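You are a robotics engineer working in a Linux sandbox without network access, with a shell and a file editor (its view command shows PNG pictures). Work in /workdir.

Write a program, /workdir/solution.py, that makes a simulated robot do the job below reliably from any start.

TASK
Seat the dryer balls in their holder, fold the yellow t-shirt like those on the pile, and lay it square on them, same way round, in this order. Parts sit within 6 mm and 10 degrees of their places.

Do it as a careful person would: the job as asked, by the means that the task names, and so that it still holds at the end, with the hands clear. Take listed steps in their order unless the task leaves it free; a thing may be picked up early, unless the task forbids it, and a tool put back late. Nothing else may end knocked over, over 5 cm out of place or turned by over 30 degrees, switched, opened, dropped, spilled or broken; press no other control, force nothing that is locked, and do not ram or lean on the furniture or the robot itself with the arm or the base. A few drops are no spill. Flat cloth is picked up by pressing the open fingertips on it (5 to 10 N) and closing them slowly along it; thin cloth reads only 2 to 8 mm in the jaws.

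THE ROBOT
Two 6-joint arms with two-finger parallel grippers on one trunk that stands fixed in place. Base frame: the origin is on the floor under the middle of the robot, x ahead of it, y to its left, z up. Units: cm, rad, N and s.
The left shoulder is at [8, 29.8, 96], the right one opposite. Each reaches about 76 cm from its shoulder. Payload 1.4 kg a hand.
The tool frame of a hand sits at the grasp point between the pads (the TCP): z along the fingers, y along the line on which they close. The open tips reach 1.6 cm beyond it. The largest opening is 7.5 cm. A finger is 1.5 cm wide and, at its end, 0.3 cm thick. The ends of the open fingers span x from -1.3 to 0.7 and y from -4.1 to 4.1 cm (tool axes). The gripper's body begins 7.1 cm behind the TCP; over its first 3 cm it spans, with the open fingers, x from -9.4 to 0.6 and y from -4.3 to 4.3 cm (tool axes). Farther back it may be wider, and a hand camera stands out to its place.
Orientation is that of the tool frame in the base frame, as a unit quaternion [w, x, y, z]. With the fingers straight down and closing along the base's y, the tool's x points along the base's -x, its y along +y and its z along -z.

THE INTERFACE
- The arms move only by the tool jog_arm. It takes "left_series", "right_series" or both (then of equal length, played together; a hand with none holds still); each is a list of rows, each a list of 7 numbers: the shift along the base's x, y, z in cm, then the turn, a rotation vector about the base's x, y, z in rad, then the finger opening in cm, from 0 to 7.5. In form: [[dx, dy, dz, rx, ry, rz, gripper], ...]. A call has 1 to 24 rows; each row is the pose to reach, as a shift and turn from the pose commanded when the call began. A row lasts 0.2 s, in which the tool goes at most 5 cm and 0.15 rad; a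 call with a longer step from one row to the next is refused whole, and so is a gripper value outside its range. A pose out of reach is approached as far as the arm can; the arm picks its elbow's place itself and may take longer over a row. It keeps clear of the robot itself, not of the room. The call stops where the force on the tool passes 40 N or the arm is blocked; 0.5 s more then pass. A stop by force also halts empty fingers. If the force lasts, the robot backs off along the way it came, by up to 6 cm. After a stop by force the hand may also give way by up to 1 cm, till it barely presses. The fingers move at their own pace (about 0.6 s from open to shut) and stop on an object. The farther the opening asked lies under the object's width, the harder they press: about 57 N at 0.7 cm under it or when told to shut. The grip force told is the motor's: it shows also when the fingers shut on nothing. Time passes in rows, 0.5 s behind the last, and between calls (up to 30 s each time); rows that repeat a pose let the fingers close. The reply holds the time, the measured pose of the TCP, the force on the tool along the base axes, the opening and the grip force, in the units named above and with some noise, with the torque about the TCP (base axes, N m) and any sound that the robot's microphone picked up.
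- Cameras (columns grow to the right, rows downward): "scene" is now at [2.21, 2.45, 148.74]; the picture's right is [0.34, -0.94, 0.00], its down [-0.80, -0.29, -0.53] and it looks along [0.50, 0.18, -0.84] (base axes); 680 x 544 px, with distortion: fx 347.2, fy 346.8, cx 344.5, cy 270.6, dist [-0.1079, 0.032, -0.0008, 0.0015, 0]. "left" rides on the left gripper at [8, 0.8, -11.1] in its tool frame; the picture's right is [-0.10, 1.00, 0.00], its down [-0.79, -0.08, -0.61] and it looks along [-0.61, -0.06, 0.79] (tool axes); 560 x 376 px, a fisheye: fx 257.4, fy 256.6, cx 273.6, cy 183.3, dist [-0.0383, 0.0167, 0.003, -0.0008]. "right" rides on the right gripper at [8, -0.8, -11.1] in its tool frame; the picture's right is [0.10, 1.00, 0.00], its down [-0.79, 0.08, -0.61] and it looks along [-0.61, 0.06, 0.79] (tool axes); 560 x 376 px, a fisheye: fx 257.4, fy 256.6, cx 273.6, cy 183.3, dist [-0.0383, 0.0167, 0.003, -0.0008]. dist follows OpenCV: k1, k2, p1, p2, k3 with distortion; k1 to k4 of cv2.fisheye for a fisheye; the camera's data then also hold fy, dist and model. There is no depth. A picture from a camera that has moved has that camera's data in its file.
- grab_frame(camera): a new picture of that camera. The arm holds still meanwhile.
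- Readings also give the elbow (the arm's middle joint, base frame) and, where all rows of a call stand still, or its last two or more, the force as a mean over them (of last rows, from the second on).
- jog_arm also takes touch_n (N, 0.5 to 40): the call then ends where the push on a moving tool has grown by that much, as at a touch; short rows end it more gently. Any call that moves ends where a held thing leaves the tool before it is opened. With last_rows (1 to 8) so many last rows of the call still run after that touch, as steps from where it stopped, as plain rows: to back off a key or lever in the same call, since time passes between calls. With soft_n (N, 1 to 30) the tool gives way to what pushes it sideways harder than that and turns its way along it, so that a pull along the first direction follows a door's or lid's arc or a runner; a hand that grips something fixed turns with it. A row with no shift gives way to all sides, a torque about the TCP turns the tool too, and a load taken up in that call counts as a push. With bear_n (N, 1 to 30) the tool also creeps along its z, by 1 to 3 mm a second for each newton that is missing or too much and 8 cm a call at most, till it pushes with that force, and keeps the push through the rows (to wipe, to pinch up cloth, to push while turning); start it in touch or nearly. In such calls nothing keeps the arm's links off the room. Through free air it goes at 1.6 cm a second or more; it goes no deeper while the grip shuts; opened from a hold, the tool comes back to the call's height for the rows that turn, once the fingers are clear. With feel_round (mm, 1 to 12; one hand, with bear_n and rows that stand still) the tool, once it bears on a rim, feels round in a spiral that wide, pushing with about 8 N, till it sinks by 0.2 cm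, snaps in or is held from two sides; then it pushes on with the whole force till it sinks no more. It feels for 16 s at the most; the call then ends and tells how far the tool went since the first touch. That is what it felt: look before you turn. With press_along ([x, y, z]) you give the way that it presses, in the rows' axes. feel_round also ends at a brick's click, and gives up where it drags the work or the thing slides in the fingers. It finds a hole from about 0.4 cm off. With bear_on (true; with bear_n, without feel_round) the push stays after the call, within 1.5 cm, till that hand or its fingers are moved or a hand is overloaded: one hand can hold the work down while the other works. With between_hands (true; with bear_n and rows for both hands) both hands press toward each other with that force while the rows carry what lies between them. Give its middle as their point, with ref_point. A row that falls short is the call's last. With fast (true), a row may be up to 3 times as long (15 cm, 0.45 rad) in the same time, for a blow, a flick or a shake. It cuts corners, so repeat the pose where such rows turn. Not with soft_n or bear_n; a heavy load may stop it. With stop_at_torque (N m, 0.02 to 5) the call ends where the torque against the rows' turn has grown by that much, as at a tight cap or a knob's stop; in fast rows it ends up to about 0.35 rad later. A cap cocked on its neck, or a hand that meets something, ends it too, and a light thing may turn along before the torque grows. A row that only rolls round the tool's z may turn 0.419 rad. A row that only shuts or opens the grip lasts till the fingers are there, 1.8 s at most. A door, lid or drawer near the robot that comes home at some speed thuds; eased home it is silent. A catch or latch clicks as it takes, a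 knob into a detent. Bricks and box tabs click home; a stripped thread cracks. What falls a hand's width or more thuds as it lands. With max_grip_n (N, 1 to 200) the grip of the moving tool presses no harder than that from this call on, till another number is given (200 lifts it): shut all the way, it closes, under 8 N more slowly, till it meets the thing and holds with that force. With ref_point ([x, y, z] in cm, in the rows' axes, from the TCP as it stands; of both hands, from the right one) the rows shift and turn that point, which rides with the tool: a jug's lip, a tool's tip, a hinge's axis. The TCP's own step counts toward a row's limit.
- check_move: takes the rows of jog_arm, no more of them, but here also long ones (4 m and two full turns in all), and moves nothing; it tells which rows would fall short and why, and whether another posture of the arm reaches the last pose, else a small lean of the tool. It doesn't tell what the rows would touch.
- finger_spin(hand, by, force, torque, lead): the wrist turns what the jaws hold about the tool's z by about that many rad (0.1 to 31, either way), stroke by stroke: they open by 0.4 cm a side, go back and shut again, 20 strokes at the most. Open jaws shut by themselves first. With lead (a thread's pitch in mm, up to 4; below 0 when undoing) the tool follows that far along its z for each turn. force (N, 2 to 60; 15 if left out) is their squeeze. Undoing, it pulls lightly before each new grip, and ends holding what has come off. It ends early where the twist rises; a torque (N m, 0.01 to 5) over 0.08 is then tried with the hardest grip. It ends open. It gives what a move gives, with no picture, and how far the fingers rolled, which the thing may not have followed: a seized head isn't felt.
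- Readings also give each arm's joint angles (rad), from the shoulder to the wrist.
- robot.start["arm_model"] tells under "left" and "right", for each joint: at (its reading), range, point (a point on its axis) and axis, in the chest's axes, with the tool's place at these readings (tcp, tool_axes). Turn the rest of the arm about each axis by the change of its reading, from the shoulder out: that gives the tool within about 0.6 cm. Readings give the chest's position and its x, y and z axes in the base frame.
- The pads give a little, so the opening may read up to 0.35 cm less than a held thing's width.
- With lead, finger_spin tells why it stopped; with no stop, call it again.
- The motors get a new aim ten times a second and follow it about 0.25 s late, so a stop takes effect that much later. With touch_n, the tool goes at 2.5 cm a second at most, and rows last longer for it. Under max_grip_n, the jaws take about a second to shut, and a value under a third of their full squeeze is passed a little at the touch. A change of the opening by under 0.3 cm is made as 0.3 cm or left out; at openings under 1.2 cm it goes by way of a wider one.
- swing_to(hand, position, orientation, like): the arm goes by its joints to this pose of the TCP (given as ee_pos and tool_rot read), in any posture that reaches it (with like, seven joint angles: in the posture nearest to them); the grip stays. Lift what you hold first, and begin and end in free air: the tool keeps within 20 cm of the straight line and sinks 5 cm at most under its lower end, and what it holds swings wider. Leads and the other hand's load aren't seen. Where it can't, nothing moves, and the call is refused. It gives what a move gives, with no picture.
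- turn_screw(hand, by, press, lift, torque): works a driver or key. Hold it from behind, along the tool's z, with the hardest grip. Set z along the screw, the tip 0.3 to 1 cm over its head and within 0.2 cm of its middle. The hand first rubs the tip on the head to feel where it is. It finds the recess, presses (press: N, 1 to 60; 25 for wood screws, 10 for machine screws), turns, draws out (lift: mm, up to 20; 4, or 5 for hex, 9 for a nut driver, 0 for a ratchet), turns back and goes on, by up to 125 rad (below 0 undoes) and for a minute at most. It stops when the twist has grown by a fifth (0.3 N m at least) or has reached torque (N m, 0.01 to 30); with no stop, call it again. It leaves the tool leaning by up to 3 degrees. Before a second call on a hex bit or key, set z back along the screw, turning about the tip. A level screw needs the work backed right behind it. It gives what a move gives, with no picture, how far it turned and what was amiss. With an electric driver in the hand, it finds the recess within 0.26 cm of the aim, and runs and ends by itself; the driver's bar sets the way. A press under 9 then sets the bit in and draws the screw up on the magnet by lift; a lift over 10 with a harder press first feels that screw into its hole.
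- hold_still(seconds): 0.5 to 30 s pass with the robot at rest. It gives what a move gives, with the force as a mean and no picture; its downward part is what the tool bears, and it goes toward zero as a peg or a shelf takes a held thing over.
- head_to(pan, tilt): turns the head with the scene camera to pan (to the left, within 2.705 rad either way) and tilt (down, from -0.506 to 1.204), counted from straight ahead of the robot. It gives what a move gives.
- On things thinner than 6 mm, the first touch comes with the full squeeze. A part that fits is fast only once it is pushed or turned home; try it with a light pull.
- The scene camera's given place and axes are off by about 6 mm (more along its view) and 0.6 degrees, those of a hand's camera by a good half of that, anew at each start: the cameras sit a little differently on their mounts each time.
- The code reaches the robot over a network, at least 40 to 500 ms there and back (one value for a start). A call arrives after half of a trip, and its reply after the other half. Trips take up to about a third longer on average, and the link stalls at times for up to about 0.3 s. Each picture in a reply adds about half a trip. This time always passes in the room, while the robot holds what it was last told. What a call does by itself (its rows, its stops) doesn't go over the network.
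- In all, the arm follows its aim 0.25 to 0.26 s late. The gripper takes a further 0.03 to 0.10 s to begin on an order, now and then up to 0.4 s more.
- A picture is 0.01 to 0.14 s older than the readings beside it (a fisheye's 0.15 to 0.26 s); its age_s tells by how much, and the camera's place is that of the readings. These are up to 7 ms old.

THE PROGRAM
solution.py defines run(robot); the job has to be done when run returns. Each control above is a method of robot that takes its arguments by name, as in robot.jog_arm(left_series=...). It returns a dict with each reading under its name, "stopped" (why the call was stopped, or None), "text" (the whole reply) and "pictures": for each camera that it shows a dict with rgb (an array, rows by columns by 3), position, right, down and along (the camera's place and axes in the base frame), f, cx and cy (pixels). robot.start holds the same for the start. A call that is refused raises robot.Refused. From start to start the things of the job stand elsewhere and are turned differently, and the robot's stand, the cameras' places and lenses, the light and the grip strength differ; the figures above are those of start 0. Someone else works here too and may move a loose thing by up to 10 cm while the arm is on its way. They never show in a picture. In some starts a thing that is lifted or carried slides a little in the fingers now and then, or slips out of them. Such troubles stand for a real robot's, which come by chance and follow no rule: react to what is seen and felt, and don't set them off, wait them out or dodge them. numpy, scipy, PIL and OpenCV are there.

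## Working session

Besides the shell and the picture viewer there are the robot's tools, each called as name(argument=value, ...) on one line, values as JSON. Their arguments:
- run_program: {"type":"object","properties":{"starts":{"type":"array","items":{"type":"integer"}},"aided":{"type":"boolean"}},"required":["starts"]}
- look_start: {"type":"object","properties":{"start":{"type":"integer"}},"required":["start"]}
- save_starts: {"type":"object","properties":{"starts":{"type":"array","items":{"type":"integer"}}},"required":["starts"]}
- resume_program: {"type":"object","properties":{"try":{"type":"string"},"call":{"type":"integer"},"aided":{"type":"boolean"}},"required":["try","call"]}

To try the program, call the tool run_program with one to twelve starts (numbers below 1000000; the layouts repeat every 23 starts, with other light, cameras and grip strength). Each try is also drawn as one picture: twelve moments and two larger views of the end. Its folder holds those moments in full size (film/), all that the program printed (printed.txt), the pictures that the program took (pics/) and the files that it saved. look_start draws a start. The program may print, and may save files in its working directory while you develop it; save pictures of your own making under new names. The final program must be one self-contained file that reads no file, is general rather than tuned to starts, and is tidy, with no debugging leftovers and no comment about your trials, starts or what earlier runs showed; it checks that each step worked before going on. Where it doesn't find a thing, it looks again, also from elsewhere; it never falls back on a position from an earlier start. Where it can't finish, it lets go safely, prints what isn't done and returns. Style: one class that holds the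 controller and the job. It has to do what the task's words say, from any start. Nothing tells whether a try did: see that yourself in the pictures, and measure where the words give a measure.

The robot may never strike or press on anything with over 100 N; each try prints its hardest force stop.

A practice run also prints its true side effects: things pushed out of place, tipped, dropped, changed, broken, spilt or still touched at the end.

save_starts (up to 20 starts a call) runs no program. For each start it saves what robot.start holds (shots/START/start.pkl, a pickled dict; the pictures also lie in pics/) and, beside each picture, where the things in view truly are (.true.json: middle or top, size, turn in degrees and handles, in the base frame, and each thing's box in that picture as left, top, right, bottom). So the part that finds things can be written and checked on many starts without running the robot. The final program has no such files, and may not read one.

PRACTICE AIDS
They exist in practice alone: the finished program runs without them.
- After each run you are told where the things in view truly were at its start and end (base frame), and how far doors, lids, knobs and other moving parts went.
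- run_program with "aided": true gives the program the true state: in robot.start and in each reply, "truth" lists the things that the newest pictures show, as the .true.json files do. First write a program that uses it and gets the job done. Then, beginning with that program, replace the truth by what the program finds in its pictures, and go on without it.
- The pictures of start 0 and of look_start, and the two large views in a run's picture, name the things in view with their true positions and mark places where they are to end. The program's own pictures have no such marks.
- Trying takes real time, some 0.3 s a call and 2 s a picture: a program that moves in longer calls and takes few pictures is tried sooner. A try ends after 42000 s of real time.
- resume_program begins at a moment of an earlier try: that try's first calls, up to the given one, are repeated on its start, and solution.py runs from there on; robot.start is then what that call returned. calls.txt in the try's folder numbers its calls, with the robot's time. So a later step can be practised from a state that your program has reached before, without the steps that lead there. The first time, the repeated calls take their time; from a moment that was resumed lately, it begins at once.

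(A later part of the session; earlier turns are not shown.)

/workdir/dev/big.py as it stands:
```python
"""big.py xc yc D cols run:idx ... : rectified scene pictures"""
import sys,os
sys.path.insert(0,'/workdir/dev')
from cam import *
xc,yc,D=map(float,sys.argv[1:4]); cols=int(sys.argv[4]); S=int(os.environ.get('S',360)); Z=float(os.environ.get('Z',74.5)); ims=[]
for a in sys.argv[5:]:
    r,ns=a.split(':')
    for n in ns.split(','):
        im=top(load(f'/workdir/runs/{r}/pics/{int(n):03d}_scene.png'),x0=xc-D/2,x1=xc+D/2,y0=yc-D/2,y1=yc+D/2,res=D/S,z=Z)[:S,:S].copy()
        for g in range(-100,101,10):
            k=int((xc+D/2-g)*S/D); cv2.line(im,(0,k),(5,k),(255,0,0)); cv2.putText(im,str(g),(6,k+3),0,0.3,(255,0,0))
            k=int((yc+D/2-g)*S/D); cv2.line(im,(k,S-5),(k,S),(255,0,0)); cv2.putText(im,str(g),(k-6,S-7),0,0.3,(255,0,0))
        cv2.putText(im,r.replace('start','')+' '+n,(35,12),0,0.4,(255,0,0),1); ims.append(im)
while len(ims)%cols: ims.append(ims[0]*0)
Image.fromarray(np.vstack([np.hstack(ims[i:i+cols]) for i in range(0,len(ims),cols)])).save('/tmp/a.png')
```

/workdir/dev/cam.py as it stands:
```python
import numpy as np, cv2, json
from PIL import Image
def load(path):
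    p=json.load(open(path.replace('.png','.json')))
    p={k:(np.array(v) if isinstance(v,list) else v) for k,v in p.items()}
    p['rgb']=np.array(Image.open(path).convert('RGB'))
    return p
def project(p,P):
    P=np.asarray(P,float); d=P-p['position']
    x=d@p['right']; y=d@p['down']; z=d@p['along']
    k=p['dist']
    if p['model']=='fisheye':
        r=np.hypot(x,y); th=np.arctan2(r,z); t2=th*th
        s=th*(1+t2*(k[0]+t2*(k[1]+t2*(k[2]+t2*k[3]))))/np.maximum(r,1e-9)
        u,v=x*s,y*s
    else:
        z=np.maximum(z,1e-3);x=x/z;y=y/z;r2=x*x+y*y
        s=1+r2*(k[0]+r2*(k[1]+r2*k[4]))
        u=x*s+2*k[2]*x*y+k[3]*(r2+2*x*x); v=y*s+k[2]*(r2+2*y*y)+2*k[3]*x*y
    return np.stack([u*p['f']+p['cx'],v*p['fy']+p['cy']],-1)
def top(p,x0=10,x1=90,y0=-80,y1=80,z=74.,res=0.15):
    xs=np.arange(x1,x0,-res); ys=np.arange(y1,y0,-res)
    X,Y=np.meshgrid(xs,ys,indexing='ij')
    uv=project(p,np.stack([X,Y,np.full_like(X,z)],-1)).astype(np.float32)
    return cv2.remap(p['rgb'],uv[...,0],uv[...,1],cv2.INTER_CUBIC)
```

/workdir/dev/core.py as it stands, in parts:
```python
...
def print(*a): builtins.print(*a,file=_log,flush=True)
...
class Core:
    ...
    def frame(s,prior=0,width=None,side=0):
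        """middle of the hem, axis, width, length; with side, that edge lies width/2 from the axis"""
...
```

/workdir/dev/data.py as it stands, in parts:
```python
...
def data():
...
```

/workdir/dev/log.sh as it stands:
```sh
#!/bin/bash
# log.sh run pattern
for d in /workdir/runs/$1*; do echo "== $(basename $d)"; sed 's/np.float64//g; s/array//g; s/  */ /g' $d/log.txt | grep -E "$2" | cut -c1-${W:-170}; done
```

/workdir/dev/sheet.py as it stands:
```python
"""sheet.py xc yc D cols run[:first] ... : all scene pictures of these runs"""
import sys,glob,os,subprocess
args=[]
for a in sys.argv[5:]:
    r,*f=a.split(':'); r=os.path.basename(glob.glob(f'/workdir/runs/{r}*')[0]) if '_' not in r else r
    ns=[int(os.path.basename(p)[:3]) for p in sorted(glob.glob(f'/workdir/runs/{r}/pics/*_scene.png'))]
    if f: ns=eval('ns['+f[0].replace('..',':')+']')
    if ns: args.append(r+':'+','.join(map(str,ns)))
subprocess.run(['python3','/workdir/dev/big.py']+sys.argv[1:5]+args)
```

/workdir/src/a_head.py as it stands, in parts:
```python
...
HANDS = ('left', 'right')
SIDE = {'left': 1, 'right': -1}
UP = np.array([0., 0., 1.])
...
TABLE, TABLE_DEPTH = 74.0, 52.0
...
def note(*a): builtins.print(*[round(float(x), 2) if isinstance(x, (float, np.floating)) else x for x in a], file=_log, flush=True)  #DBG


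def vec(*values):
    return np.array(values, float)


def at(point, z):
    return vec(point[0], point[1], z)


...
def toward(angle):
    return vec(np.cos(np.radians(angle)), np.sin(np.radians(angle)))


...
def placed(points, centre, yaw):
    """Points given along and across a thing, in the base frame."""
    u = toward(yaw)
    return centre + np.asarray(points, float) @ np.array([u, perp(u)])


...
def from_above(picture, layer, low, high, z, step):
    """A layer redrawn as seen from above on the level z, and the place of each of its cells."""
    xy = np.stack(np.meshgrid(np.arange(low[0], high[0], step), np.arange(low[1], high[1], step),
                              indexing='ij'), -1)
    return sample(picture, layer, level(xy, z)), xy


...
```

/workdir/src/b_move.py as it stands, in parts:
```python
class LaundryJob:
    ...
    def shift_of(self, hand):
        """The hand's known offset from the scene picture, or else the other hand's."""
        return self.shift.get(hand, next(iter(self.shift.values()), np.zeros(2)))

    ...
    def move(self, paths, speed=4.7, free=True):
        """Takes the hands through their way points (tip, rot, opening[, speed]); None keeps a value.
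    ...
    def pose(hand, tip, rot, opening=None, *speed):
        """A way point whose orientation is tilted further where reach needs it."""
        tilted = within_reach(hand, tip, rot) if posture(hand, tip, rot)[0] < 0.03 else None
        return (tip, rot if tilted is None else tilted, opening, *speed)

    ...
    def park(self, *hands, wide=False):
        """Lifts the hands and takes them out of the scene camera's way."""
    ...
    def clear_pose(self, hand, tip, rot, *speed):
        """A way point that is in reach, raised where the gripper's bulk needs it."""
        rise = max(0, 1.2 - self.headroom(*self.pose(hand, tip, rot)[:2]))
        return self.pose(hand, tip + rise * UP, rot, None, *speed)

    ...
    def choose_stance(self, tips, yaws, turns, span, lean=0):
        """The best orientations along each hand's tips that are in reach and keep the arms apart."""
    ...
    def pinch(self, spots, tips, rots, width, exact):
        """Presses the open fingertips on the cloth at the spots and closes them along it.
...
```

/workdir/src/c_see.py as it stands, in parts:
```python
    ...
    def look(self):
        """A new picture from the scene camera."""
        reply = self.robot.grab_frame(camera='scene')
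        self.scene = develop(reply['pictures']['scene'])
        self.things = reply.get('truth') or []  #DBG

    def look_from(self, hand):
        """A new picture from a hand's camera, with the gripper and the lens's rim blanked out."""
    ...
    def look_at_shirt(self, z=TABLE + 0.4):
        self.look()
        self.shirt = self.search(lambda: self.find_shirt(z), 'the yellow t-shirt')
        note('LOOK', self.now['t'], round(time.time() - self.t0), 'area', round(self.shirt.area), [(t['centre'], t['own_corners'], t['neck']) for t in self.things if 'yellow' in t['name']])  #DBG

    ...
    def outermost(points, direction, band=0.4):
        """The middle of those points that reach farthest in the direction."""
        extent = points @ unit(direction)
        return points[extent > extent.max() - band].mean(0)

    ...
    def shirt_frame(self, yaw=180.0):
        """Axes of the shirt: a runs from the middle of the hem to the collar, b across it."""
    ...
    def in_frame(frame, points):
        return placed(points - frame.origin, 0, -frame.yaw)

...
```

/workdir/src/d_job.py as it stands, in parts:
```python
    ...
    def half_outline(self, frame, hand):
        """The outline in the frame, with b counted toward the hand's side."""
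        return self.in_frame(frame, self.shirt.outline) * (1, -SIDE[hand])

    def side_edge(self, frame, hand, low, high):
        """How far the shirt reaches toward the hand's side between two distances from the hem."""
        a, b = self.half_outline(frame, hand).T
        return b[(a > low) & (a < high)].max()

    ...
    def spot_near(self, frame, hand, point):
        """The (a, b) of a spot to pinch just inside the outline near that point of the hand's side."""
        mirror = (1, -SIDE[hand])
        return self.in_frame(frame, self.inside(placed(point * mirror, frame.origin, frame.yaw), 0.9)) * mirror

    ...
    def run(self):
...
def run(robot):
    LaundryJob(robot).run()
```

```bash
cd /workdir && for r in 016 017 018 019; do for d in runs/${r}_*; do echo == $d; tail -n 45 $d/solution.py | grep -n -E "route|arc|end|a \+|a -" | cut -c1-200 | head -12; done; done; cat build.py; cat dev/trial.py | head -40
```

```text
== runs/016_start108
3:        route=[W(a,sg*e)]+[W(a+(a1-a)*t/180,sg*(m+r*np.cos(np.radians(t))),74.8+r*0.95*np.sin(np.radians(t))) for t in (35,80,130)]+[W(a1,sg*e1,75.9)]
4:        return b.carry({h:route},{h:wrap(yaw+180*T)},speed=3.2,span=30,away={h:V(0,-1.5*SIDE[h])},spin=[Rot.from_rotvec(V(1,0,0)*SIDE[h]*np.radians(35*k)) for k in(0,0,.3,.7,1)])
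10:        Wd=axes(); C=np.c_[(b.view.C-o)@u,(b.view.C-o)@v]; routes={}; print('  widths',[np.ptp(C[abs(C[:,0]-a)<.5,1]).round(1) for a in(2,10,18,26,32)])
14:                e=S[h]*6.7; t=top[abs(top[:,1]-mid-e)<1.0,0].max()-1.0; routes[h]=[W(a,e+mid*(1-k/6),z) for k,(a,z) in enumerate(over(t,L-t+0.5))]
16:                e=S[h]*min(Wd/2-1.8,7.5); t=C[abs(C[:,1]-e)<1.0,0].min()+0.9; routes[h]=[W(a,e+mid*k/6,z) for k,(a,z) in enumerate(over(t,L-5.5))]
17:        return b.carry(routes,{'left':-80,'right':80},span=30,lean=25,speed=3.5,refine=False,w=4,away={h:V(2,0) for h in HANDS})
40:            route=[at(p0,74),at(p0+(c-p0)*.4,74+H*.6),at(c,78+H+2),at(p1+g*(H+2),78+H+2),at(p1+g*(H+1),78+H-1),at(p1+g*(H-5),78+H-3),at(p1+g*10,78+12.5),at(p1+g*4,78+6),at(p1,79.5)]
41:            b.carry({h:route},{h:wrap(th0+90)},spin=[0,0,0]+[ph-yaw]*6,span=30,speed=3,w=4,snap=[3],refine=False)
43:            Tr=trail(p0,th0,p1+g*12,th0+ph-yaw,10)[::2]; route=[at(p,z) for (p,_),z in zip(Tr,[74,84,90,94,94,93])]+[at(p1+g*5,85),at(p1,79.5)]
44:            b.carry({h:route},{h:wrap(th0+90)},spin=[t-th0 for _,t in Tr]+[ph-yaw]*2,span=30,speed=2.5,w=4,snap=[5],refine=False)
45:    b.look('end'); robot.head_to(pan=-0.7,tilt=0.95); b.look('end')
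== runs/016_start131
3:        route=[W(a,sg*e)]+[W(a+(a1-a)*t/180,sg*(m+r*np.cos(np.radians(t))),74.8+r*0.95*np.sin(np.radians(t))) for t in (35,80,130)]+[W(a1,sg*e1,75.9)]
4:        return b.carry({h:route},{h:wrap(yaw+180*T)},speed=3.2,span=30,away={h:V(0,-1.5*SIDE[h])},spin=[Rot.from_rotvec(V(1,0,0)*SIDE[h]*np.radians(35*k)) for k in(0,0,.3,.7,1)])
10:        Wd=axes(); C=np.c_[(b.view.C-o)@u,(b.view.C-o)@v]; routes={}; print('  widths',[np.ptp(C[abs(C[:,0]-a)<.5,1]).round(1) for a in(2,10,18,26,32)])
14:                e=S[h]*6.7; t=top[abs(top[:,1]-mid-e)<1.0,0].max()-1.0; routes[h]=[W(a,e+mid*(1-k/6),z) for k,(a,z) in enumerate(over(t,L-t+0.5))]
16:                e=S[h]*min(Wd/2-1.8,7.5); t=C[abs(C[:,1]-e)<1.0,0].min()+0.9; routes[h]=[W(a,e+mid*k/6,z) for k,(a,z) in enumerate(over(t,L-5.5))]
17:        return b.carry(routes,{'left':-80,'right':80},span=30,lean=25,speed=3.5,refine=False,w=4,away={h:V(2,0) for h in HANDS})
40:            route=[at(p0,74),at(p0+(c-p0)*.4,74+H*.6),at(c,78+H+2),at(p1+g*(H+2),78+H+2),at(p1+g*(H+1),78+H-1),at(p1+g*(H-5),78+H-3),at(p1+g*10,78+12.5),at(p1+g*4,78+6),at(p1,79.5)]
41:            b.carry({h:route},{h:wrap(th0+90)},spin=[0,0,0]+[ph-yaw]*6,span=30,speed=3,w=4,snap=[3],refine=False)
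43:            Tr=trail(p0,th0,p1+g*12,th0+ph-yaw,10)[::2]; route=[at(p,z) for (p,_),z in zip(Tr,[74,84,90,94,94,93])]+[at(p1+g*5,85),at(p1,79.5)]
44:            b.carry({h:route},{h:wrap(th0+90)},spin=[t-th0 for _,t in Tr]+[ph-yaw]*2,span=30,speed=2.5,w=4,snap=[5],refine=False)
45:    b.look('end'); robot.head_to(pan=-0.7,tilt=0.95); b.look('end')
== runs/016_start16
3:        route=[W(a,sg*e)]+[W(a+(a1-a)*t/180,sg*(m+r*np.cos(np.radians(t))),74.8+r*0.95*np.sin(np.radians(t))) for t in (35,80,130)]+[W(a1,sg*e1,75.9)]
4:        return b.carry({h:route},{h:wrap(yaw+180*T)},speed=3.2,span=30,away={h:V(0,-1.5*SIDE[h])},spin=[Rot.from_rotvec(V(1,0,0)*SIDE[h]*np.radians(35*k)) for k in(0,0,.3,.7,1)])
10:        Wd=axes(); C=np.c_[(b.view.C-o)@u,(b.view.C-o)@v]; routes={}; print('  widths',[np.ptp(C[abs(C[:,0]-a)<.5,1]).round(1) for a in(2,10,18,26,32)])
14:                e=S[h]*6.7; t=top[abs(top[:,1]-mid-e)<1.0,0].max()-1.0; routes[h]=[W(a,e+mid*(1-k/6),z) for k,(a,z) in enumerate(over(t,L-t+0.5))]
16:                e=S[h]*min(Wd/2-1.8,7.5); t=C[abs(C[:,1]-e)<1.0,0].min()+0.9; routes[h]=[W(a,e+mid*k/6,z) for k,(a,z) in enumerate(over(t,L-5.5))]
17:        return b.carry(routes,{'left':-80,'right':80},span=30,lean=25,speed=3.5,refine=False,w=4,away={h:V(2,0) for h in HANDS})
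40:            route=[at(p0,74),at(p0+(c-p0)*.4,74+H*.6),at(c,78+H+2),at(p1+g*(H+2),78+H+2),at(p1+g*(H+1),78+H-1),at(p1+g*(H-5),78+H-3),at(p1+g*10,78+12.5),at(p1+g*4,78+6),at(p1,79.5)]
41:            b.carry({h:route},{h:wrap(th0+90)},spin=[0,0,0]+[ph-yaw]*6,span=30,speed=3,w=4,snap=[3],refine=False)
43:            Tr=trail(p0,th0,p1+g*12,th0+ph-yaw,10)[::2]; route=[at(p,z) for (p,_),z in zip(Tr,[74,84,90,94,94,93])]+[at(p1+g*5,85),at(p1,79.5)]
44:            b.carry({h:route},{h:wrap(th0+90)},spin=[t-th0 for _,t in Tr]+[ph-yaw]*2,span=30,speed=2.5,w=4,snap=[5],refine=False)
45:    b.look('end'); robot.head_to(pan=-0.7,tilt=0.95); b.look('end')
== runs/016_start39
3:        route=[W(a,sg*e)]+[W(a+(a1-a)*t/180,sg*(m+r*np.cos(np.radians(t))),74.8+r*0.95*np.sin(np.radians(t))) for t in (35,80,130)]+[W(a1,sg*e1,75.9)]
4:        return b.carry({h:route},{h:wrap(yaw+180*T)},speed=3.2,span=30,away={h:V(0,-1.5*SIDE[h])},spin=[Rot.from_rotvec(V(1,0,0)*SIDE[h]*np.radians(35*k)) for k in(0,0,.3,.7,1)])
10:        Wd=axes(); C=np.c_[(b.view.C-o)@u,(b.view.C-o)@v]; routes={}; print('  widths',[np.ptp(C[abs(C[:,0]-a)<.5,1]).round(1) for a in(2,10,18,26,32)])
14:                e=S[h]*6.7; t=top[abs(top[:,1]-mid-e)<1.0,0].max()-1.0; routes[h]=[W(a,e+mid*(1-k/6),z) for k,(a,z) in enumerate(over(t,L-t+0.5))]
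16:                e=S[h]*min(Wd/2-1.8,7.5); t=C[abs(C[:,1]-e)<1.0,0].min()+0.9; routes[h]=[W(a,e+mid*k/6,z) for k,(a,z) in enumerate(over(t,L-5.5))]
17:        return b.carry(routes,{'left':-80,'right':80},span=30,lean=25,speed=3.5,refine=False,w=4,away={h:V(2,0) for h in HANDS})
40:            route=[at(p0,74),at(p0+(c-p0)*.4,74+H*.6),at(c,78+H+2),at(p1+g*(H+2),78+H+2),at(p1+g*(H+1),78+H-1),at(p1+g*(H-5),78+H-3),at(p1+g*10,78+12.5),at(p1+g*4,78+6),at(p1,79.5)]
41:            b.carry({h:route},{h:wrap(th0+90)},spin=[0,0,0]+[ph-yaw]*6,span=30,speed=3,w=4,snap=[3],refine=False)
43:            Tr=trail(p0,th0,p1+g*12,th0+ph-yaw,10)[::2]; route=[at(p,z) for (p,_),z in zip(Tr,[74,84,90,94,94,93])]+[at(p1+g*5,85),at(p1,79.5)]
44:            b.carry({h:route},{h:wrap(th0+90)},spin=[t-th0 for _,t in Tr]+[ph-yaw]*2,span=30,speed=2.5,w=4,snap=[5],refine=False)
45:    b.look('end'); robot.head_to(pan=-0.7,tilt=0.95); b.look('end')
== runs/016_start62
3:        route=[W(a,sg*e)]+[W(a+(a1-a)*t/180,sg*(m+r*np.cos(np.radians(t))),74.8+r*0.95*np.sin(np.radians(t))) for t in (35,80,130)]+[W(a1,sg*e1,75.9)]
4:        return b.carry({h:route},{h:wrap(yaw+180*T)},speed=3.2,span=30,away={h:V(0,-1.5*SIDE[h])},spin=[Rot.from_rotvec(V(1,0,0)*SIDE[h]*np.radians(35*k)) for k in(0,0,.3,.7,1)])
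10:        Wd=axes(); C=np.c_[(b.view.C-o)@u,(b.view.C-o)@v]; routes={}; print('  widths',[np.ptp(C[abs(C[:,0]-a)<.5,1]).round(1) for a in(2,10,18,26,32)])
14:                e=S[h]*6.7; t=top[abs(top[:,1]-mid-e)<1.0,0].max()-1.0; routes[h]=[W(a,e+mid*(1-k/6),z) for k,(a,z) in enumerate(over(t,L-t+0.5))]
16:                e=S[h]*min(Wd/2-1.8,7.5); t=C[abs(C[:,1]-e)<1.0,0].min()+0.9; routes[h]=[W(a,e+mid*k/6,z) for k,(a,z) in enumerate(over(t,L-5.5))]
17:        return b.carry(routes,{'left':-80,'right':80},span=30,lean=25,speed=3.5,refine=False,w=4,away={h:V(2,0) for h in HANDS})
40:            route=[at(p0,74),at(p0+(c-p0)*.4,74+H*.6),at(c,78+H+2),at(p1+g*(H+2),78+H+2),at(p1+g*(H+1),78+H-1),at(p1+g*(H-5),78+H-3),at(p1+g*10,78+12.5),at(p1+g*4,78+6),at(p1,79.5)]
41:            b.carry({h:route},{h:wrap(th0+90)},spin=[0,0,0]+[ph-yaw]*6,span=30,speed=3,w=4,snap=[3],refine=False)
43:            Tr=trail(p0,th0,p1+g*12,th0+ph-yaw,10)[::2]; route=[at(p,z) for (p,_),z in zip(Tr,[74,84,90,94,94,93])]+[at(p1+g*5,85),at(p1,79.5)]
44:            b.carry({h:route},{h:wrap(th0+90)},spin=[t-th0 for _,t in Tr]+[ph-yaw]*2,span=30,speed=2.5,w=4,snap=[5],refine=False)
45:    b.look('end'); robot.head_to(pan=-0.7,tilt=0.95); b.look('end')
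== runs/016_start85
3:        route=[W(a,sg*e)]+[W(a+(a1-a)*t/180,sg*(m+r*np.cos(np.radians(t))),74.8+r*0.95*np.sin(np.radians(t))) for t in (35,80,130)]+[W(a1,sg*e1,75.9)]
4:        return b.carry({h:route},{h:wrap(yaw+180*T)},speed=3.2,span=30,away={h:V(0,-1.5*SIDE[h])},spin=[Rot.from_rotvec(V(1,0,0)*SIDE[h]*np.radians(35*k)) for k in(0,0,.3,.7,1)])
10:        Wd=axes(); C=np.c_[(b.view.C-o)@u,(b.view.C-o)@v]; routes={}; print('  widths',[np.ptp(C[abs(C[:,0]-a)<.5,1]).round(1) for a in(2,10,18,26,32)])
14:                e=S[h]*6.7; t=top[abs(top[:,1]-mid-e)<1.0,0].max()-1.0; routes[h]=[W(a,e+mid*(1-k/6),z) for k,(a,z) in enumerate(over(t,L-t+0.5))]
16:                e=S[h]*min(Wd/2-1.8,7.5); t=C[abs(C[:,1]-e)<1.0,0].min()+0.9; routes[h]=[W(a,e+mid*k/6,z) for k,(a,z) in enumerate(over(t,L-5.5))]
17:        return b.carry(routes,{'left':-80,'right':80},span=30,lean=25,speed=3.5,refine=False,w=4,away={h:V(2,0) for h in HANDS})
40:            route=[at(p0,74),at(p0+(c-p0)*.4,74+H*.6),at(c,78+H+2),at(p1+g*(H+2),78+H+2),at(p1+g*(H+1),78+H-1),at(p1+g*(H-5),78+H-3),at(p1+g*10,78+12.5),at(p1+g*4,78+6),at(p1,79.5)]
41:            b.carry({h:route},{h:wrap(th0+90)},spin=[0,0,0]+[ph-yaw]*6,span=30,speed=3,w=4,snap=[3],refine=False)
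43:            Tr=trail(p0,th0,p1+g*12,th0+ph-yaw,10)[::2]; route=[at(p,z) for (p,_),z in zip(Tr,[74,84,90,94,94,93])]+[at(p1+g*5,85),at(p1,79.5)]
44:            b.carry({h:route},{h:wrap(th0+90)},spin=[t-th0 for _,t in Tr]+[ph-yaw]*2,span=30,speed=2.5,w=4,snap=[5],refine=False)
45:    b.look('end'); robot.head_to(pan=-0.7,tilt=0.95); b.look('end')
== runs/017_start85
8:        half=np.linalg.norm(a-b)/2-slack; routes={}
10:            routes[h]=[at(p,TZ),at(p,84)]+[V(x,yc+SIDE[h]*(half-(0.3 if k==len(prof)-1 else 0)),z) for k,(x,z) in enumerate(prof)]
11:        return s.carry(routes,dict(zip(HANDS,yaws)),span=60,**kw)
24:    def arc(s,a,e,a1,e1,z1=1.9):
34:        a=np.arctan2(d[:,1],d[:,0])-th; ds=np.linalg.norm(d,axis=1); th=th+ds*np.sin(a)/ell; TH.append(th); side=np.maximum(side,1-np.cos(a)); length=length+ds
36:    print('  trail',K[k],wrap(np.degrees(th[k])-th1),np.degrees(np.arccos(1-side[k])),length[k])
43:    b.flap('right',b.arc(7,e,7,17.6-e+1.5,1.5),roll=20); b.look('r1'); b.axes(b.yaw)
45:    b.flap('right',b.arc(a,e,a,2*(8.6+off)-e+3.7)); b.look('r2'); b.axes(b.yaw)
== runs/018_start85
12:    def arc(s,a,e,a1,e1,z1=1.9):
22:        a=np.arctan2(d[:,1],d[:,0])-th; ds=np.linalg.norm(d,axis=1); th=th+ds*np.sin(a)/ell; TH.append(th); side=np.maximum(side,1-np.cos(a)); length=length+ds
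24:    print('  trail',K[k],wrap(np.degrees(th[k])-th1),np.degrees(np.arccos(1-side[k])),length[k])
35:        a,e=b.sleeve(h); b.flap(h,b.arc(a,e,a,2*8.8-e+3.7))
37:        o='right' if h=='left' else 'left'; sg=-SIDE[h]; a,e=b.sleeve(h); S=b.arc(a,e,a,2*8.8-e+3.5); a,e=corner(h); K=[(a,e,0),(a,e-1,2.8),(a,9,4.2),(a,6,3.4),(a,4.3,1.5)]
== runs/019_start85
12:    def arc(s,a,e,a1,e1,z1=1.9):
22:        a=np.arctan2(d[:,1],d[:,0])-th; ds=np.linalg.norm(d,axis=1); th=th+ds*np.sin(a)/ell; TH.append(th); side=np.maximum(side,1-np.cos(a)); length=length+ds
24:    print('  trail',K[k],wrap(np.degrees(th[k])-th1),np.degrees(np.arccos(1-side[k])),length[k])
35:        a,e=b.sleeve(h); b.flap(h,b.arc(a,e,a,2*8.8-e+3.7))
37:        o='right' if h=='left' else 'left'; sg=-SIDE[h]; a,e=b.sleeve(h); S=b.arc(a,e,a,2*8.8-e+3.5); a,e=corner(h); K=[(a,e,0),(a,e-1,2.8),(a,9,4.2),(a,6,3.4),(a,4.3,1.5)]
"""build.py [final|trial.py]"""
import sys
s=''.join(open(f'/workdir/src/{n}.py').read() for n in ('a_head','b_move','c_see','d_job')).replace('\n\nclass Laundry','\n\n\nclass Laundry').replace('\n\n\n\nclass','\n\n\nclass')
if sys.argv[1:]==['final']: s=''.join(l for l in s.splitlines(True) if not l.rstrip().endswith('#DBG'))
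elif sys.argv[1:]: s+='\n'+open(sys.argv[1]).read()
open('/workdir/solution.py','w').write(s)cat: dev/trial.py: No such file or directory
```

```bash
cd /workdir && cat dev/data.py | head -30 | cut -c1-200; cat dev/layouts.py | head -20 | cut -c1-200; grep -n "def flap" -A3 runs/016_start85/solution.py | cut -c1-200; grep -n "flap(" runs/016_start85/solution.py | cut -c1-260; tail -n 14 runs/018_start85/solution.py | cut -c1-300
```

```text
import sys; sys.path.insert(0,'/workdir/dev')
from layouts import *
def data():
    S=surveys(); out={}
    for k in range(23):
        d,ps,T=S[k]
        for c in ['scene','left','right']: T=T+json.load(open(f'/workdir/shots/{k}/pics/000_{c}.true.json'))['things']
        T=list({(t['name'],tuple(np.round(t['centre'],0))):t for t in T}.values())
        g=lambda n: ([t for t in T if n in t['name']]+[None])[0]
        out[k]=dict(pics=ps,H=g('holder'),R=g('red'),Y=g('yellow'),B=[t['centre'] for t in T if t['name']=='dryer ball'])
    return out
import sys,glob,json; sys.path.insert(0,'/workdir/dev')
from cam import *
def surveys():
    out={}
    for d in sorted(glob.glob('/workdir/runs/00[469]_start*')):
        s=int(d.split('start')[1])
        try: T=json.load(open(d+'/truth.json'))
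        except: continue
        if T and isinstance(T[0],list): T=list({(t['name'],tuple(t['centre'])):t for l in T for t in l}.values())
        out[s%23]=(d,[load(f) for f in sorted(glob.glob(d+'/pics/*_scene.png'))[1:]],T)
    return out
if __name__=='__main__':
    S=surveys(); tiles=[]
    for k in range(23):
        d,ps,T=S[k]
        ims=[top(p,x0=10,x1=95,y0=-95,y1=75,res=.34) for p in ps]
        im=ims[0].copy(); im[:,:130]=ims[1][:,:130]; im[:,310:]=ims[2][:,310:]
        px=lambda x,y:(int((75-y)/.34),int((95-x)/.34))
        for s in (1,-1):
            for r in (48,65): cv2.circle(im,px(6,30*s),int(r/.34),(0,255,0) if r==48 else (0,0,255),1)
        a,e=corner(h); sg=-SIDE[h]; pts=[(a,e,0),(a,e-1,2.8),(2.2,9,4.2),(1.8,5.5,3.4),(1.5,3.8,1.5)]
        b.carry({h:[b.W(a,sg*e,74+z) for a,e,z in pts]},{h:yaw*sg},w=3,speed=2.5,span=15,away={h:V(0,-2*SIDE[h])},spin=[Rot.from_rotvec(V(1,0,0)*SIDE[h]*np.radians(40*k)) for k in (0,0,.3,.7,1)])
    def sleeve(h):
        a,e=b.sleeve(h); b.flap(h,b.arc(a,e,a,2*8.8-e+3.7))
    def both(h):
        o='right' if h=='left' else 'left'; sg=-SIDE[h]; a,e=b.sleeve(h); S=b.arc(a,e,a,2*8.8-e+3.5); a,e=corner(h); K=[(a,e,0),(a,e-1,2.8),(a,9,4.2),(a,6,3.4),(a,4.3,1.5)]
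        b.carry({k:[b.W(a,sg*e,74+z) for a,e,z in P] for k,P in((h,K),(o,S))},{h:30*sg,o:-40*sg},w=3,speed=3.2,span=30,away={k:V(0,-1.5*SIDE[h]) for k in HANDS},snap=[2],spin=[Rot.from_rotvec(V(1,0,0)*SIDE[h]*np.radians(20*k)) for k in (0,0,.3,.7,1)])
    def left(): 
        b.axes(b.yaw,Wd,1)
    if RUN==18:
        sleeve('left'); b.look('l1'); left(); flip('left',45); b.look('l2'); left()
        flip('right',45); b.look('r1'); sleeve('right'); b.look('r2'); b.axes(b.yaw)
    else:
        both('left'); b.look('l'); left(); both('right'); b.look('r'); b.axes(b.yaw)
```

```bash
cd /workdir && python3 - <<'E'
import sys; sys.path.insert(0,'dev')
from data import *
D=data()
for k,d in D.items():
    H,R,Y=d['H'],d['R'],d['Y']
    print(k,'H',np.round(H['centre'][:2]),'R',np.round(R['centre'][:2]),'Y',np.round(Y['centre'][:2]), {a:b for a,b in R.items() if a not in('name','centre','box')} if k==0 else '')
E
python3 dev/mock2.py 2>&1 | head -3; grep -n "edge" dev/mock2.py | head; S=300 python3 dev/sheet.py 45 -3 56 5 017_start85 018_start85 019_start85
```

```text
0 H [44. 39.] R [ 59. -22.] Y [54. -0.] {'size': [18.0, 19.9, 2.0], 'yaw': -113.0, 'tilt': 0, 'foot_top_z': [76.0, 78.1]}
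1 H [53. 18.] R [ 50. -67.] Y [ 52. -31.] 
42:          'fold_cornerright':lambda:turned('015_start85/pics/106',(66.5,-3.3),to),'fold_in_half':lambda:turned('020_start85/pics/122',(57,-4),(max(57,j.edge+22),j.lane)),Traceback (most recent call last):
  File "<stdin>", line 6, in <module>
TypeError: 'NoneType' object is not subscriptable
```

View /tmp/a.png

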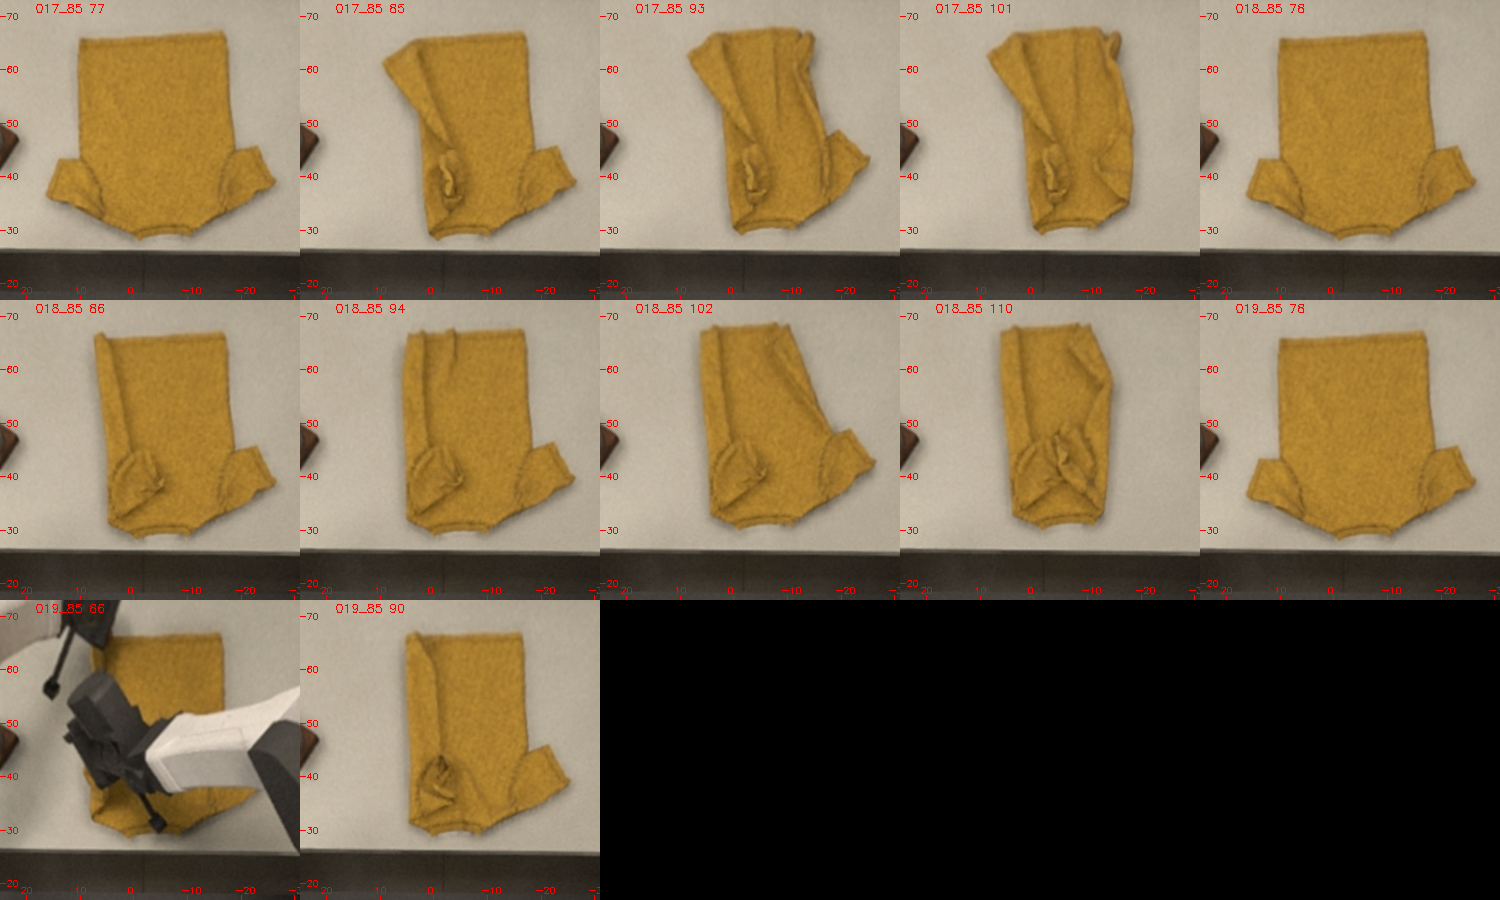

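```bash
cd /workdir && cat > dev/t1.py <<'E'
def prep(job, edge, lane, hem, shifts):
    job.edge=edge; job.lane=lane; job.hem=hem; job.shift={h:vec(*s) for h,s in zip(HANDS,shifts)}
    job.park(*HANDS)
def edges(job,frame,tag):
    job.look_at_shirt()
    note('  E',tag,[(a, round(float(job.side_edge(frame, 'left', a - 1, a + 1)), 1), round(float(job.side_edge(frame, 'right', a - 1, a + 1)), 1)) for a in (2, 6, 10, 14, 18, 26, 31)])
def trial(job, steps):
    prep(job,26.5,-3,65,[(0.6,-0.3),(1.4,0.7)])
    job.look_at_shirt(); frame=job.shirt_frame()
    for hand,ends in (('left',[(0,2),(0,0),(2,0),(4,0),(4,-2)]),('right',[(3,0),(3,-1)])):
        outline = job.half_outline(frame, hand)
        a, b = job.spot_near(frame, hand, job.outermost(outline[outline[:, 0] > 16], vec(0, 1), 0.9))
        d,end=ends[0]
        middle, radius = (b + end) / 2, (b - end) / 2
        arc = [(a+d*t/180, middle + radius * toward(t)[0], 0.8 + 0.95 * radius * toward(t)[1]) for t in (35, 80, 130)]
        W=lambda a,b,z: at(placed((a, -SIDE[hand] * b), frame.origin, frame.yaw), TABLE + z)
        route=[W(*p) for p in [(a,b,0),*arc,(a+d,end,2.5)]]
        note('SLEEVE',hand,a,b)
        turns = [Rot.from_euler('x', SIDE[hand] * 25 * k, degrees=True) for k in (0, 0, 0.33, 0.67, 1)]
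        tips={hand:np.array([route[0] + 8 * UP, *route, route[-1] + 7 * UP]) + at(job.shift_of(hand), 0)}
        rots=job.choose_stance(tips,{hand:frame.yaw-180},[turns[0],*turns,turns[-1]],30)
        off=job.pinch({hand:route[0]},tips,rots,3.5,True)[hand]
        job.move({hand:[job.clear_pose(hand,t+off,r) for t,r in zip(tips[hand][2:-1],rots[hand][2:-1])]},3.2,free=False)
        edges(job,frame,ends[0])
        for d,end in ends[1:]:
            tip=W(a+d,end,2.5)+tips[hand][1]-route[0]+off
            job.move({hand:[(tip,None,None,1.2)]},free=False); edges(job,frame,(d,end))
        tip=job.aim[hand][0]+job.sag[hand]-0.6*UP
        job.move({hand:[(tip,None,None)]+[(tip + 0.2 * k * UP, None, 3.5) for k in (1, 2, 3)]+[job.pose(hand, tip + rise * UP + vec(0,-1.7*SIDE[hand],0), rots[hand][-1], None, pace) for rise, pace in ((2.5, 2), (7, 3.5))]})
        job.park(hand); edges(job,frame,'free')
    return []
E
python3 build.py dev/t1.py
```

```text
(no output)
```

resume_program(try="015_start85", call=55)

```text
start 85: the program crashed; ended at 145 s after 9 calls; force stops 0; side effects: child tee is still touched; picture: runs/026_start85/film.png
truly, at the start (base frame, cm): ball holder middle [49.9, 32.3, 75.0], turned 148.0 degrees; dryer ball middle [36.7, 14.5, 76.3], turned 28.0 degrees; dryer ball middle [55.5, 12.7, 76.3], turned 153.0 degrees; dryer ball middle [40.9, -21.6, 76.3], turned 107.0 degrees; yellow t-shirt middle [42.9, -7.6, 76.4], its own corners (two of the hem, then the upper outer ends) [[41.5, -5.2, 74.2], [37.8, -0.2, 74.3], [40.0, 0.4, 74.4], [47.9, -12.8, 74.1]], the middle of its top edge [45.1, 4.2, 74.2], 26% lying open
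truly, at the end (base frame, cm): ball holder middle [49.9, 32.3, 75.0], turned 148.0 degrees; dryer ball middle [53.2, 37.7, 76.9], turned 112.0 degrees; dryer ball middle [49.7, 32.0, 77.1], turned -132.0 degrees; dryer ball middle [46.3, 26.8, 76.9], turned -125.0 degrees; yellow t-shirt middle [47.6, -5.8, 74.6], its own corners (two of the hem, then the upper outer ends) [[66.9, 6.7, 75.6], [67.9, -16.7, 75.0], [39.2, -26.2, 75.2], [36.8, -2.3, 76.8]], the middle of its top edge [30.1, -5.4, 74.2], 80% lying open; folded red t-shirt middle [47.6, -49.7, 77.0], turned -115.0 degrees; folded teal t-shirt middle [47.5, -50.7, 75.0], turned -118.0 degrees
Traceback (most recent call last):
  File "solution.py", line 1141, in run
    LaundryJob(robot).run()
    ~~~~~~~~~~~~~~~~~~~~~^^
  File "solution.py", line 1127, in run
    steps = trial(self, steps)  #DBG
  File "solution.py", line 1166, in trial
    edges(job,frame,ends[0])
    ~~~~~^^^^^^^^^^^^^^^^^^^
  File "solution.py", line 1148, in edges
    note('  E',tag,[(a, round(float(job.side_edge(frame, 'left', a - 1, a + 1)), 1), round(float(job.side_edge(frame, 'right', a - 1, a + 1)), 1)) for a in (2, 6, 10, 14, 18, 26, 31)])
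                                    ~~~~~~~~~~~~~^^^^^^^^^^^^^^^^^^^^^^^^^^^^^
  File "solution.py", line 982, in side_edge
    return b[(a > low) & (a < high)].max()
           ~~~~~~~~~~~~~~~~~~~~~~~~~~~~~^^
ValueError: zero-size array to reduction operation maximum which has no identity
```

```bash
cd /workdir; dev/log.sh 026 'E |SLEEVE|closed|frame|STOP'; S=360 python3 dev/sheet.py 48 -3 52 5 026_start85:-10..
```

```text
== 026_start85
 frame [66.1 -3.2] 183.0 W 27.72 L 37.07 fill 1.0
SLEEVE left 28.01 19.86
 closed left 142.0 [37.9 14.6 74.2] [-0.3, -0.6, 5.6] 0.28
```

View /tmp/a.png

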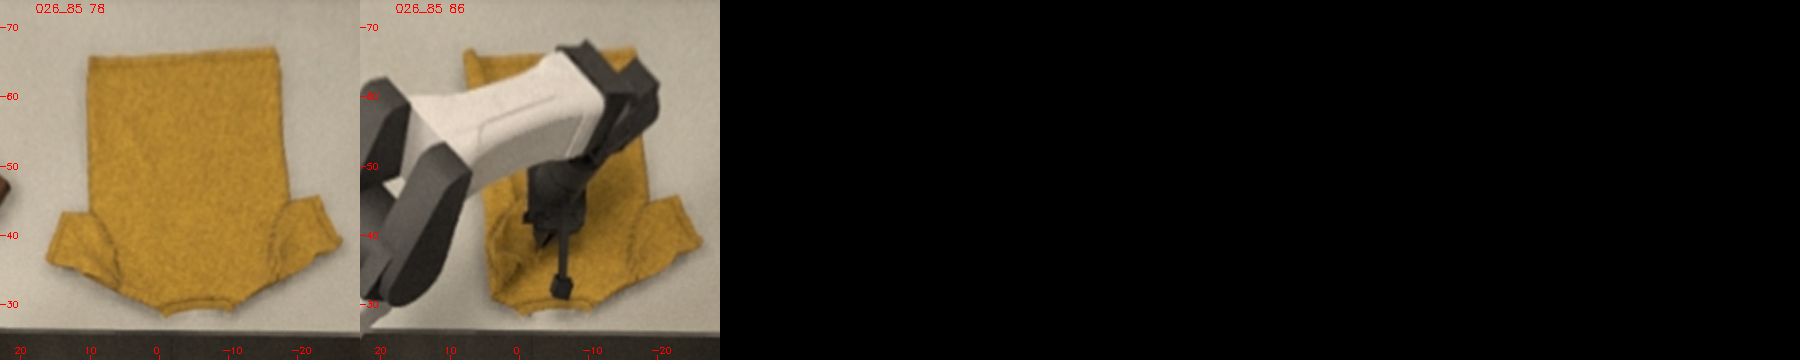

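```bash
cd /workdir && python3 - <<'E'
s=open('dev/t1.py').read()
i=s.index('def edges'); j=s.index('def trial')
s=s[:i]+'''def edges(job,frame,tag,hand=None):
    job.look()
    if hand: job.look_from(hand)
    v,xy=from_above(job.scene,'yellow',(15,-45),(80,40),TABLE+0.4,0.2)
    a,b=job.in_frame(frame,xy[ndimage.binary_opening(v>0.5)]).T
    note('  E',tag,[(k,round(float((-b[abs(a-k)<1]).max(initial=0)),1),round(float(b[abs(a-k)<1].max(initial=0)),1)) for k in (2,6,10,14,18,26,31)])
'''+s[j:]
s=s.replace("edges(job,frame,ends[0])","edges(job,frame,ends[0],hand)")
open('dev/t1.py','w').write(s)
E
python3 build.py dev/t1.py
```

```text
(no output)
```

resume_program(try="015_start85", call=55)

```text
start 85: the program ran to its end; ended at 173 s after 34 calls; force stops 0; side effects: none; picture: runs/027_start85/film.png
truly, at the start (base frame, cm): ball holder middle [49.9, 32.3, 75.0], turned 148.0 degrees; dryer ball middle [36.7, 14.5, 76.3], turned 28.0 degrees; dryer ball middle [55.5, 12.7, 76.3], turned 153.0 degrees; dryer ball middle [40.9, -21.6, 76.3], turned 107.0 degrees; yellow t-shirt middle [42.9, -7.6, 76.4], its own corners (two of the hem, then the upper outer ends) [[41.5, -5.2, 74.2], [37.8, -0.2, 74.3], [40.0, 0.4, 74.4], [47.9, -12.8, 74.1]], the middle of its top edge [45.1, 4.2, 74.2], 26% lying open
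truly, at the end (base frame, cm): ball holder middle [49.9, 32.3, 75.0], turned 148.0 degrees; dryer ball middle [53.2, 37.7, 76.9], turned 112.0 degrees; dryer ball middle [49.7, 32.0, 77.1], turned -132.0 degrees; dryer ball middle [46.3, 26.8, 76.9], turned -125.0 degrees; yellow t-shirt middle [46.8, -6.1, 74.9], its own corners (two of the hem, then the upper outer ends) [[64.2, -1.1, 76.3], [65.8, -16.8, 75.3], [37.3, -3.7, 76.3], [34.2, -9.0, 76.4]], the middle of its top edge [30.0, -6.4, 74.2], 52% lying open; folded red t-shirt middle [47.6, -49.7, 77.0], turned -115.0 degrees; folded teal t-shirt middle [47.5, -50.7, 75.0], turned -118.0 degrees
Done.
```

```bash
cd /workdir; dev/log.sh 027 'E |SLEEVE|closed|frame|STOP'; S=360 python3 dev/sheet.py 48 -3 52 5 027_start85:-10..
```

```text
== 027_start85
 frame [66.1 -3.3] 182.0 W 27.7 L 37.11 fill 1.0
SLEEVE left 28.33 19.55
 closed left 141.9 [37.8 14.5 74.2] [-0.3, -0.8, 4.7] 0.3
 E (0, 2) [(2, 10.5, 13.2), (6, 0.0, 0.0), (10, 0.0, 0.0), (14, 0.0, 14.0), (18, 8.0, 14.4), (26, 8.9, 21.3), (31, 9.0, 17.8)]
 E (0, 0) [(2, 9.6, 13.6), (6, 9.2, 0.0), (10, 0.0, 0.0), (14, 0.0, 13.7), (18, 3.2, 14.4), (26, 7.9, 21.3), (31, 7.9, 17.6)]
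 E (2, 0) [(2, 6.7, 13.8), (6, 6.8, 13.7), (10, 0.0, 0.0), (14, 0.0, 0.0), (18, 0.0, 14.4), (26, 7.7, 21.3), (31, 8.2, 17.6)]
 E (4, 0) [(2, 3.5, 13.8), (6, 4.2, 13.8), (10, 2.9, 0.0), (14, 0.0, 0.0), (18, 0.0, 0.0), (26, 7.3, 21.3), (31, 8.5, 17.6)]
 E (4, -2) [(2, 3.1, 13.8), (6, 3.6, 12.7), (10, 3.9, 2.5), (14, 0.0, 0.0), (18, 0.0, 0.0), (26, 6.5, 21.3), (31, 7.3, 17.6)]
 E free [(2, 3.5, 13.8), (6, 3.9, 13.8), (10, 4.5, 13.9), (14, 5.1, 14.0), (18, 5.4, 14.4), (26, 6.5, 21.3), (31, 7.7, 17.8)]
SLEEVE right 27.54 20.7
 closed right 163.4 [ 40.6 -24.9 74.1] [-1.3, 1.0, 3.8] 0.28
 E (3, 0) [(2, 0.0, 13.2), (6, 0.0, 0.0), (10, 0.0, 0.0), (14, 0.0, 0.0), (18, 0.0, 5.6), (26, 6.1, 7.7), (31, 6.9, 9.6)]
 E (3, -1) [(2, 0.8, 13.2), (6, 0.0, 0.0), (10, 0.0, 0.0), (14, 0.0, 0.0), (18, 0.0, 3.0), (26, 0.0, 6.3), (31, 6.9, 8.0)]
 E free [(2, 3.5, 13.4), (6, 4.2, 12.7), (10, 4.5, 11.3), (14, 5.1, 9.6), (18, 5.4, 9.4), (26, 6.1, 10.2), (31, 6.9, 10.6)]
```

View /tmp/a.png

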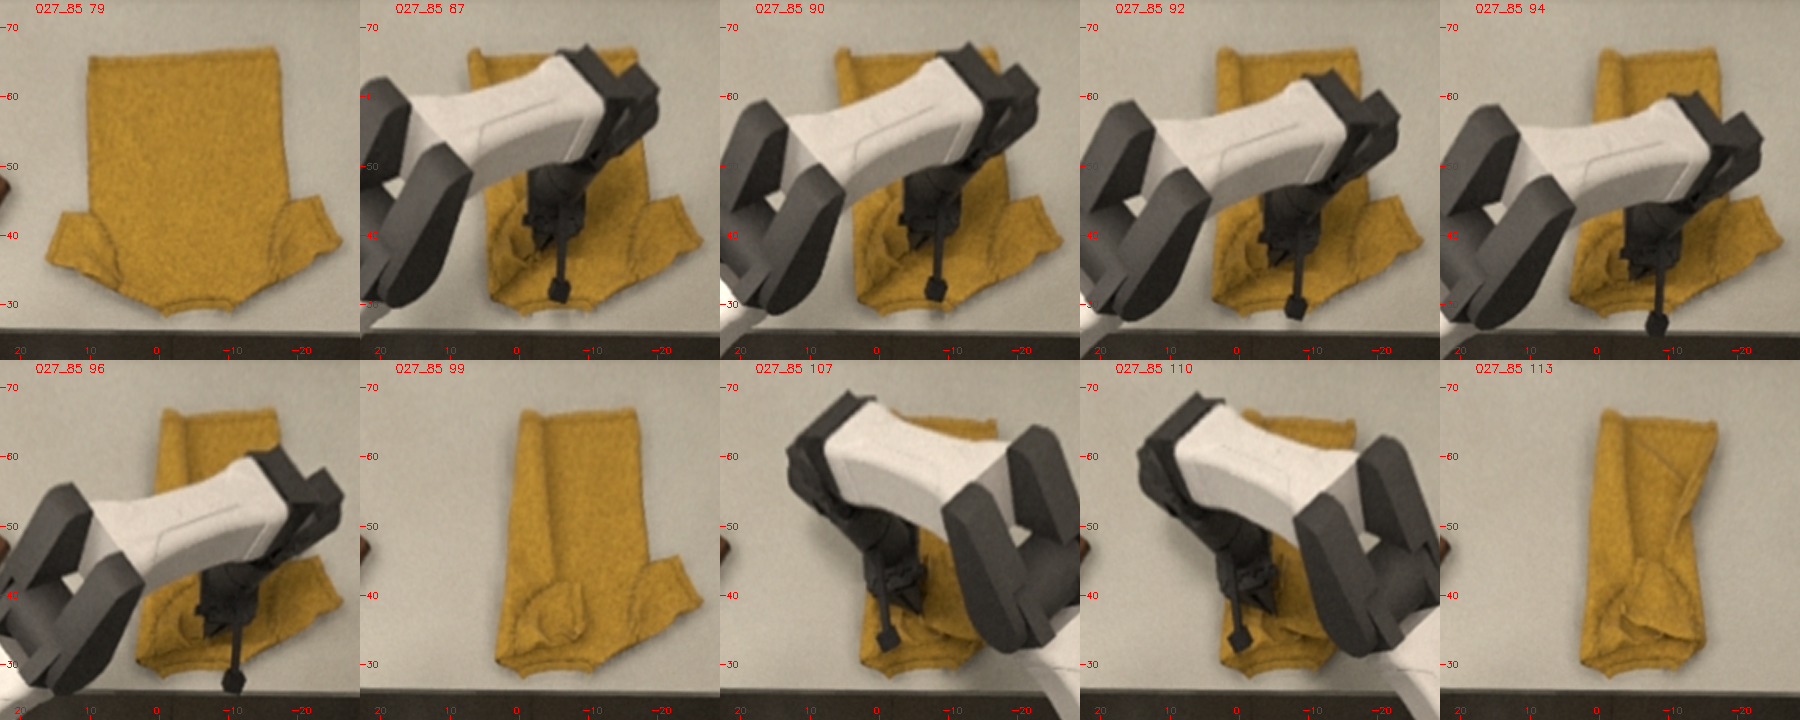

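```bash
cd /workdir && python3 - <<'E'
import glob,os,subprocess,re
args=[]
for s,k in ((246,None),(237,None),(249,None),(232,None),(240,None),(233,None)):
    d=f'runs/025_start{s}'
    ns=[int(os.path.basename(p)[:3]) for p in sorted(glob.glob(d+'/pics/*_scene.png'))]
    L=[l for l in open(d+'/log.txt') if re.match('LOOK|SURVEY|SLEEVE',l)]
    i=[j for j,l in enumerate(L) if l.startswith('SLEEVE')][0]
    pics=ns[1:i+1]
    args.append((s,pics[-3:] if s!=232 else [pics[-5],pics[-4],pics[-1]]))
print(args)
a=[]
for r in range(3):
    for s,p in args: a.append(f'025_start{s}:{p[r]}')
subprocess.run(['python3','dev/big.py','46','-2','66','6']+a,env=dict(os.environ,S='310'))
E
```

```text
[(246, [77, 90, 103]), (237, [84, 96, 109]), (249, [78, 91, 104]), (232, [89, 102, 136]), (240, [72, 84, 98]), (233, [90, 103, 116])]
```

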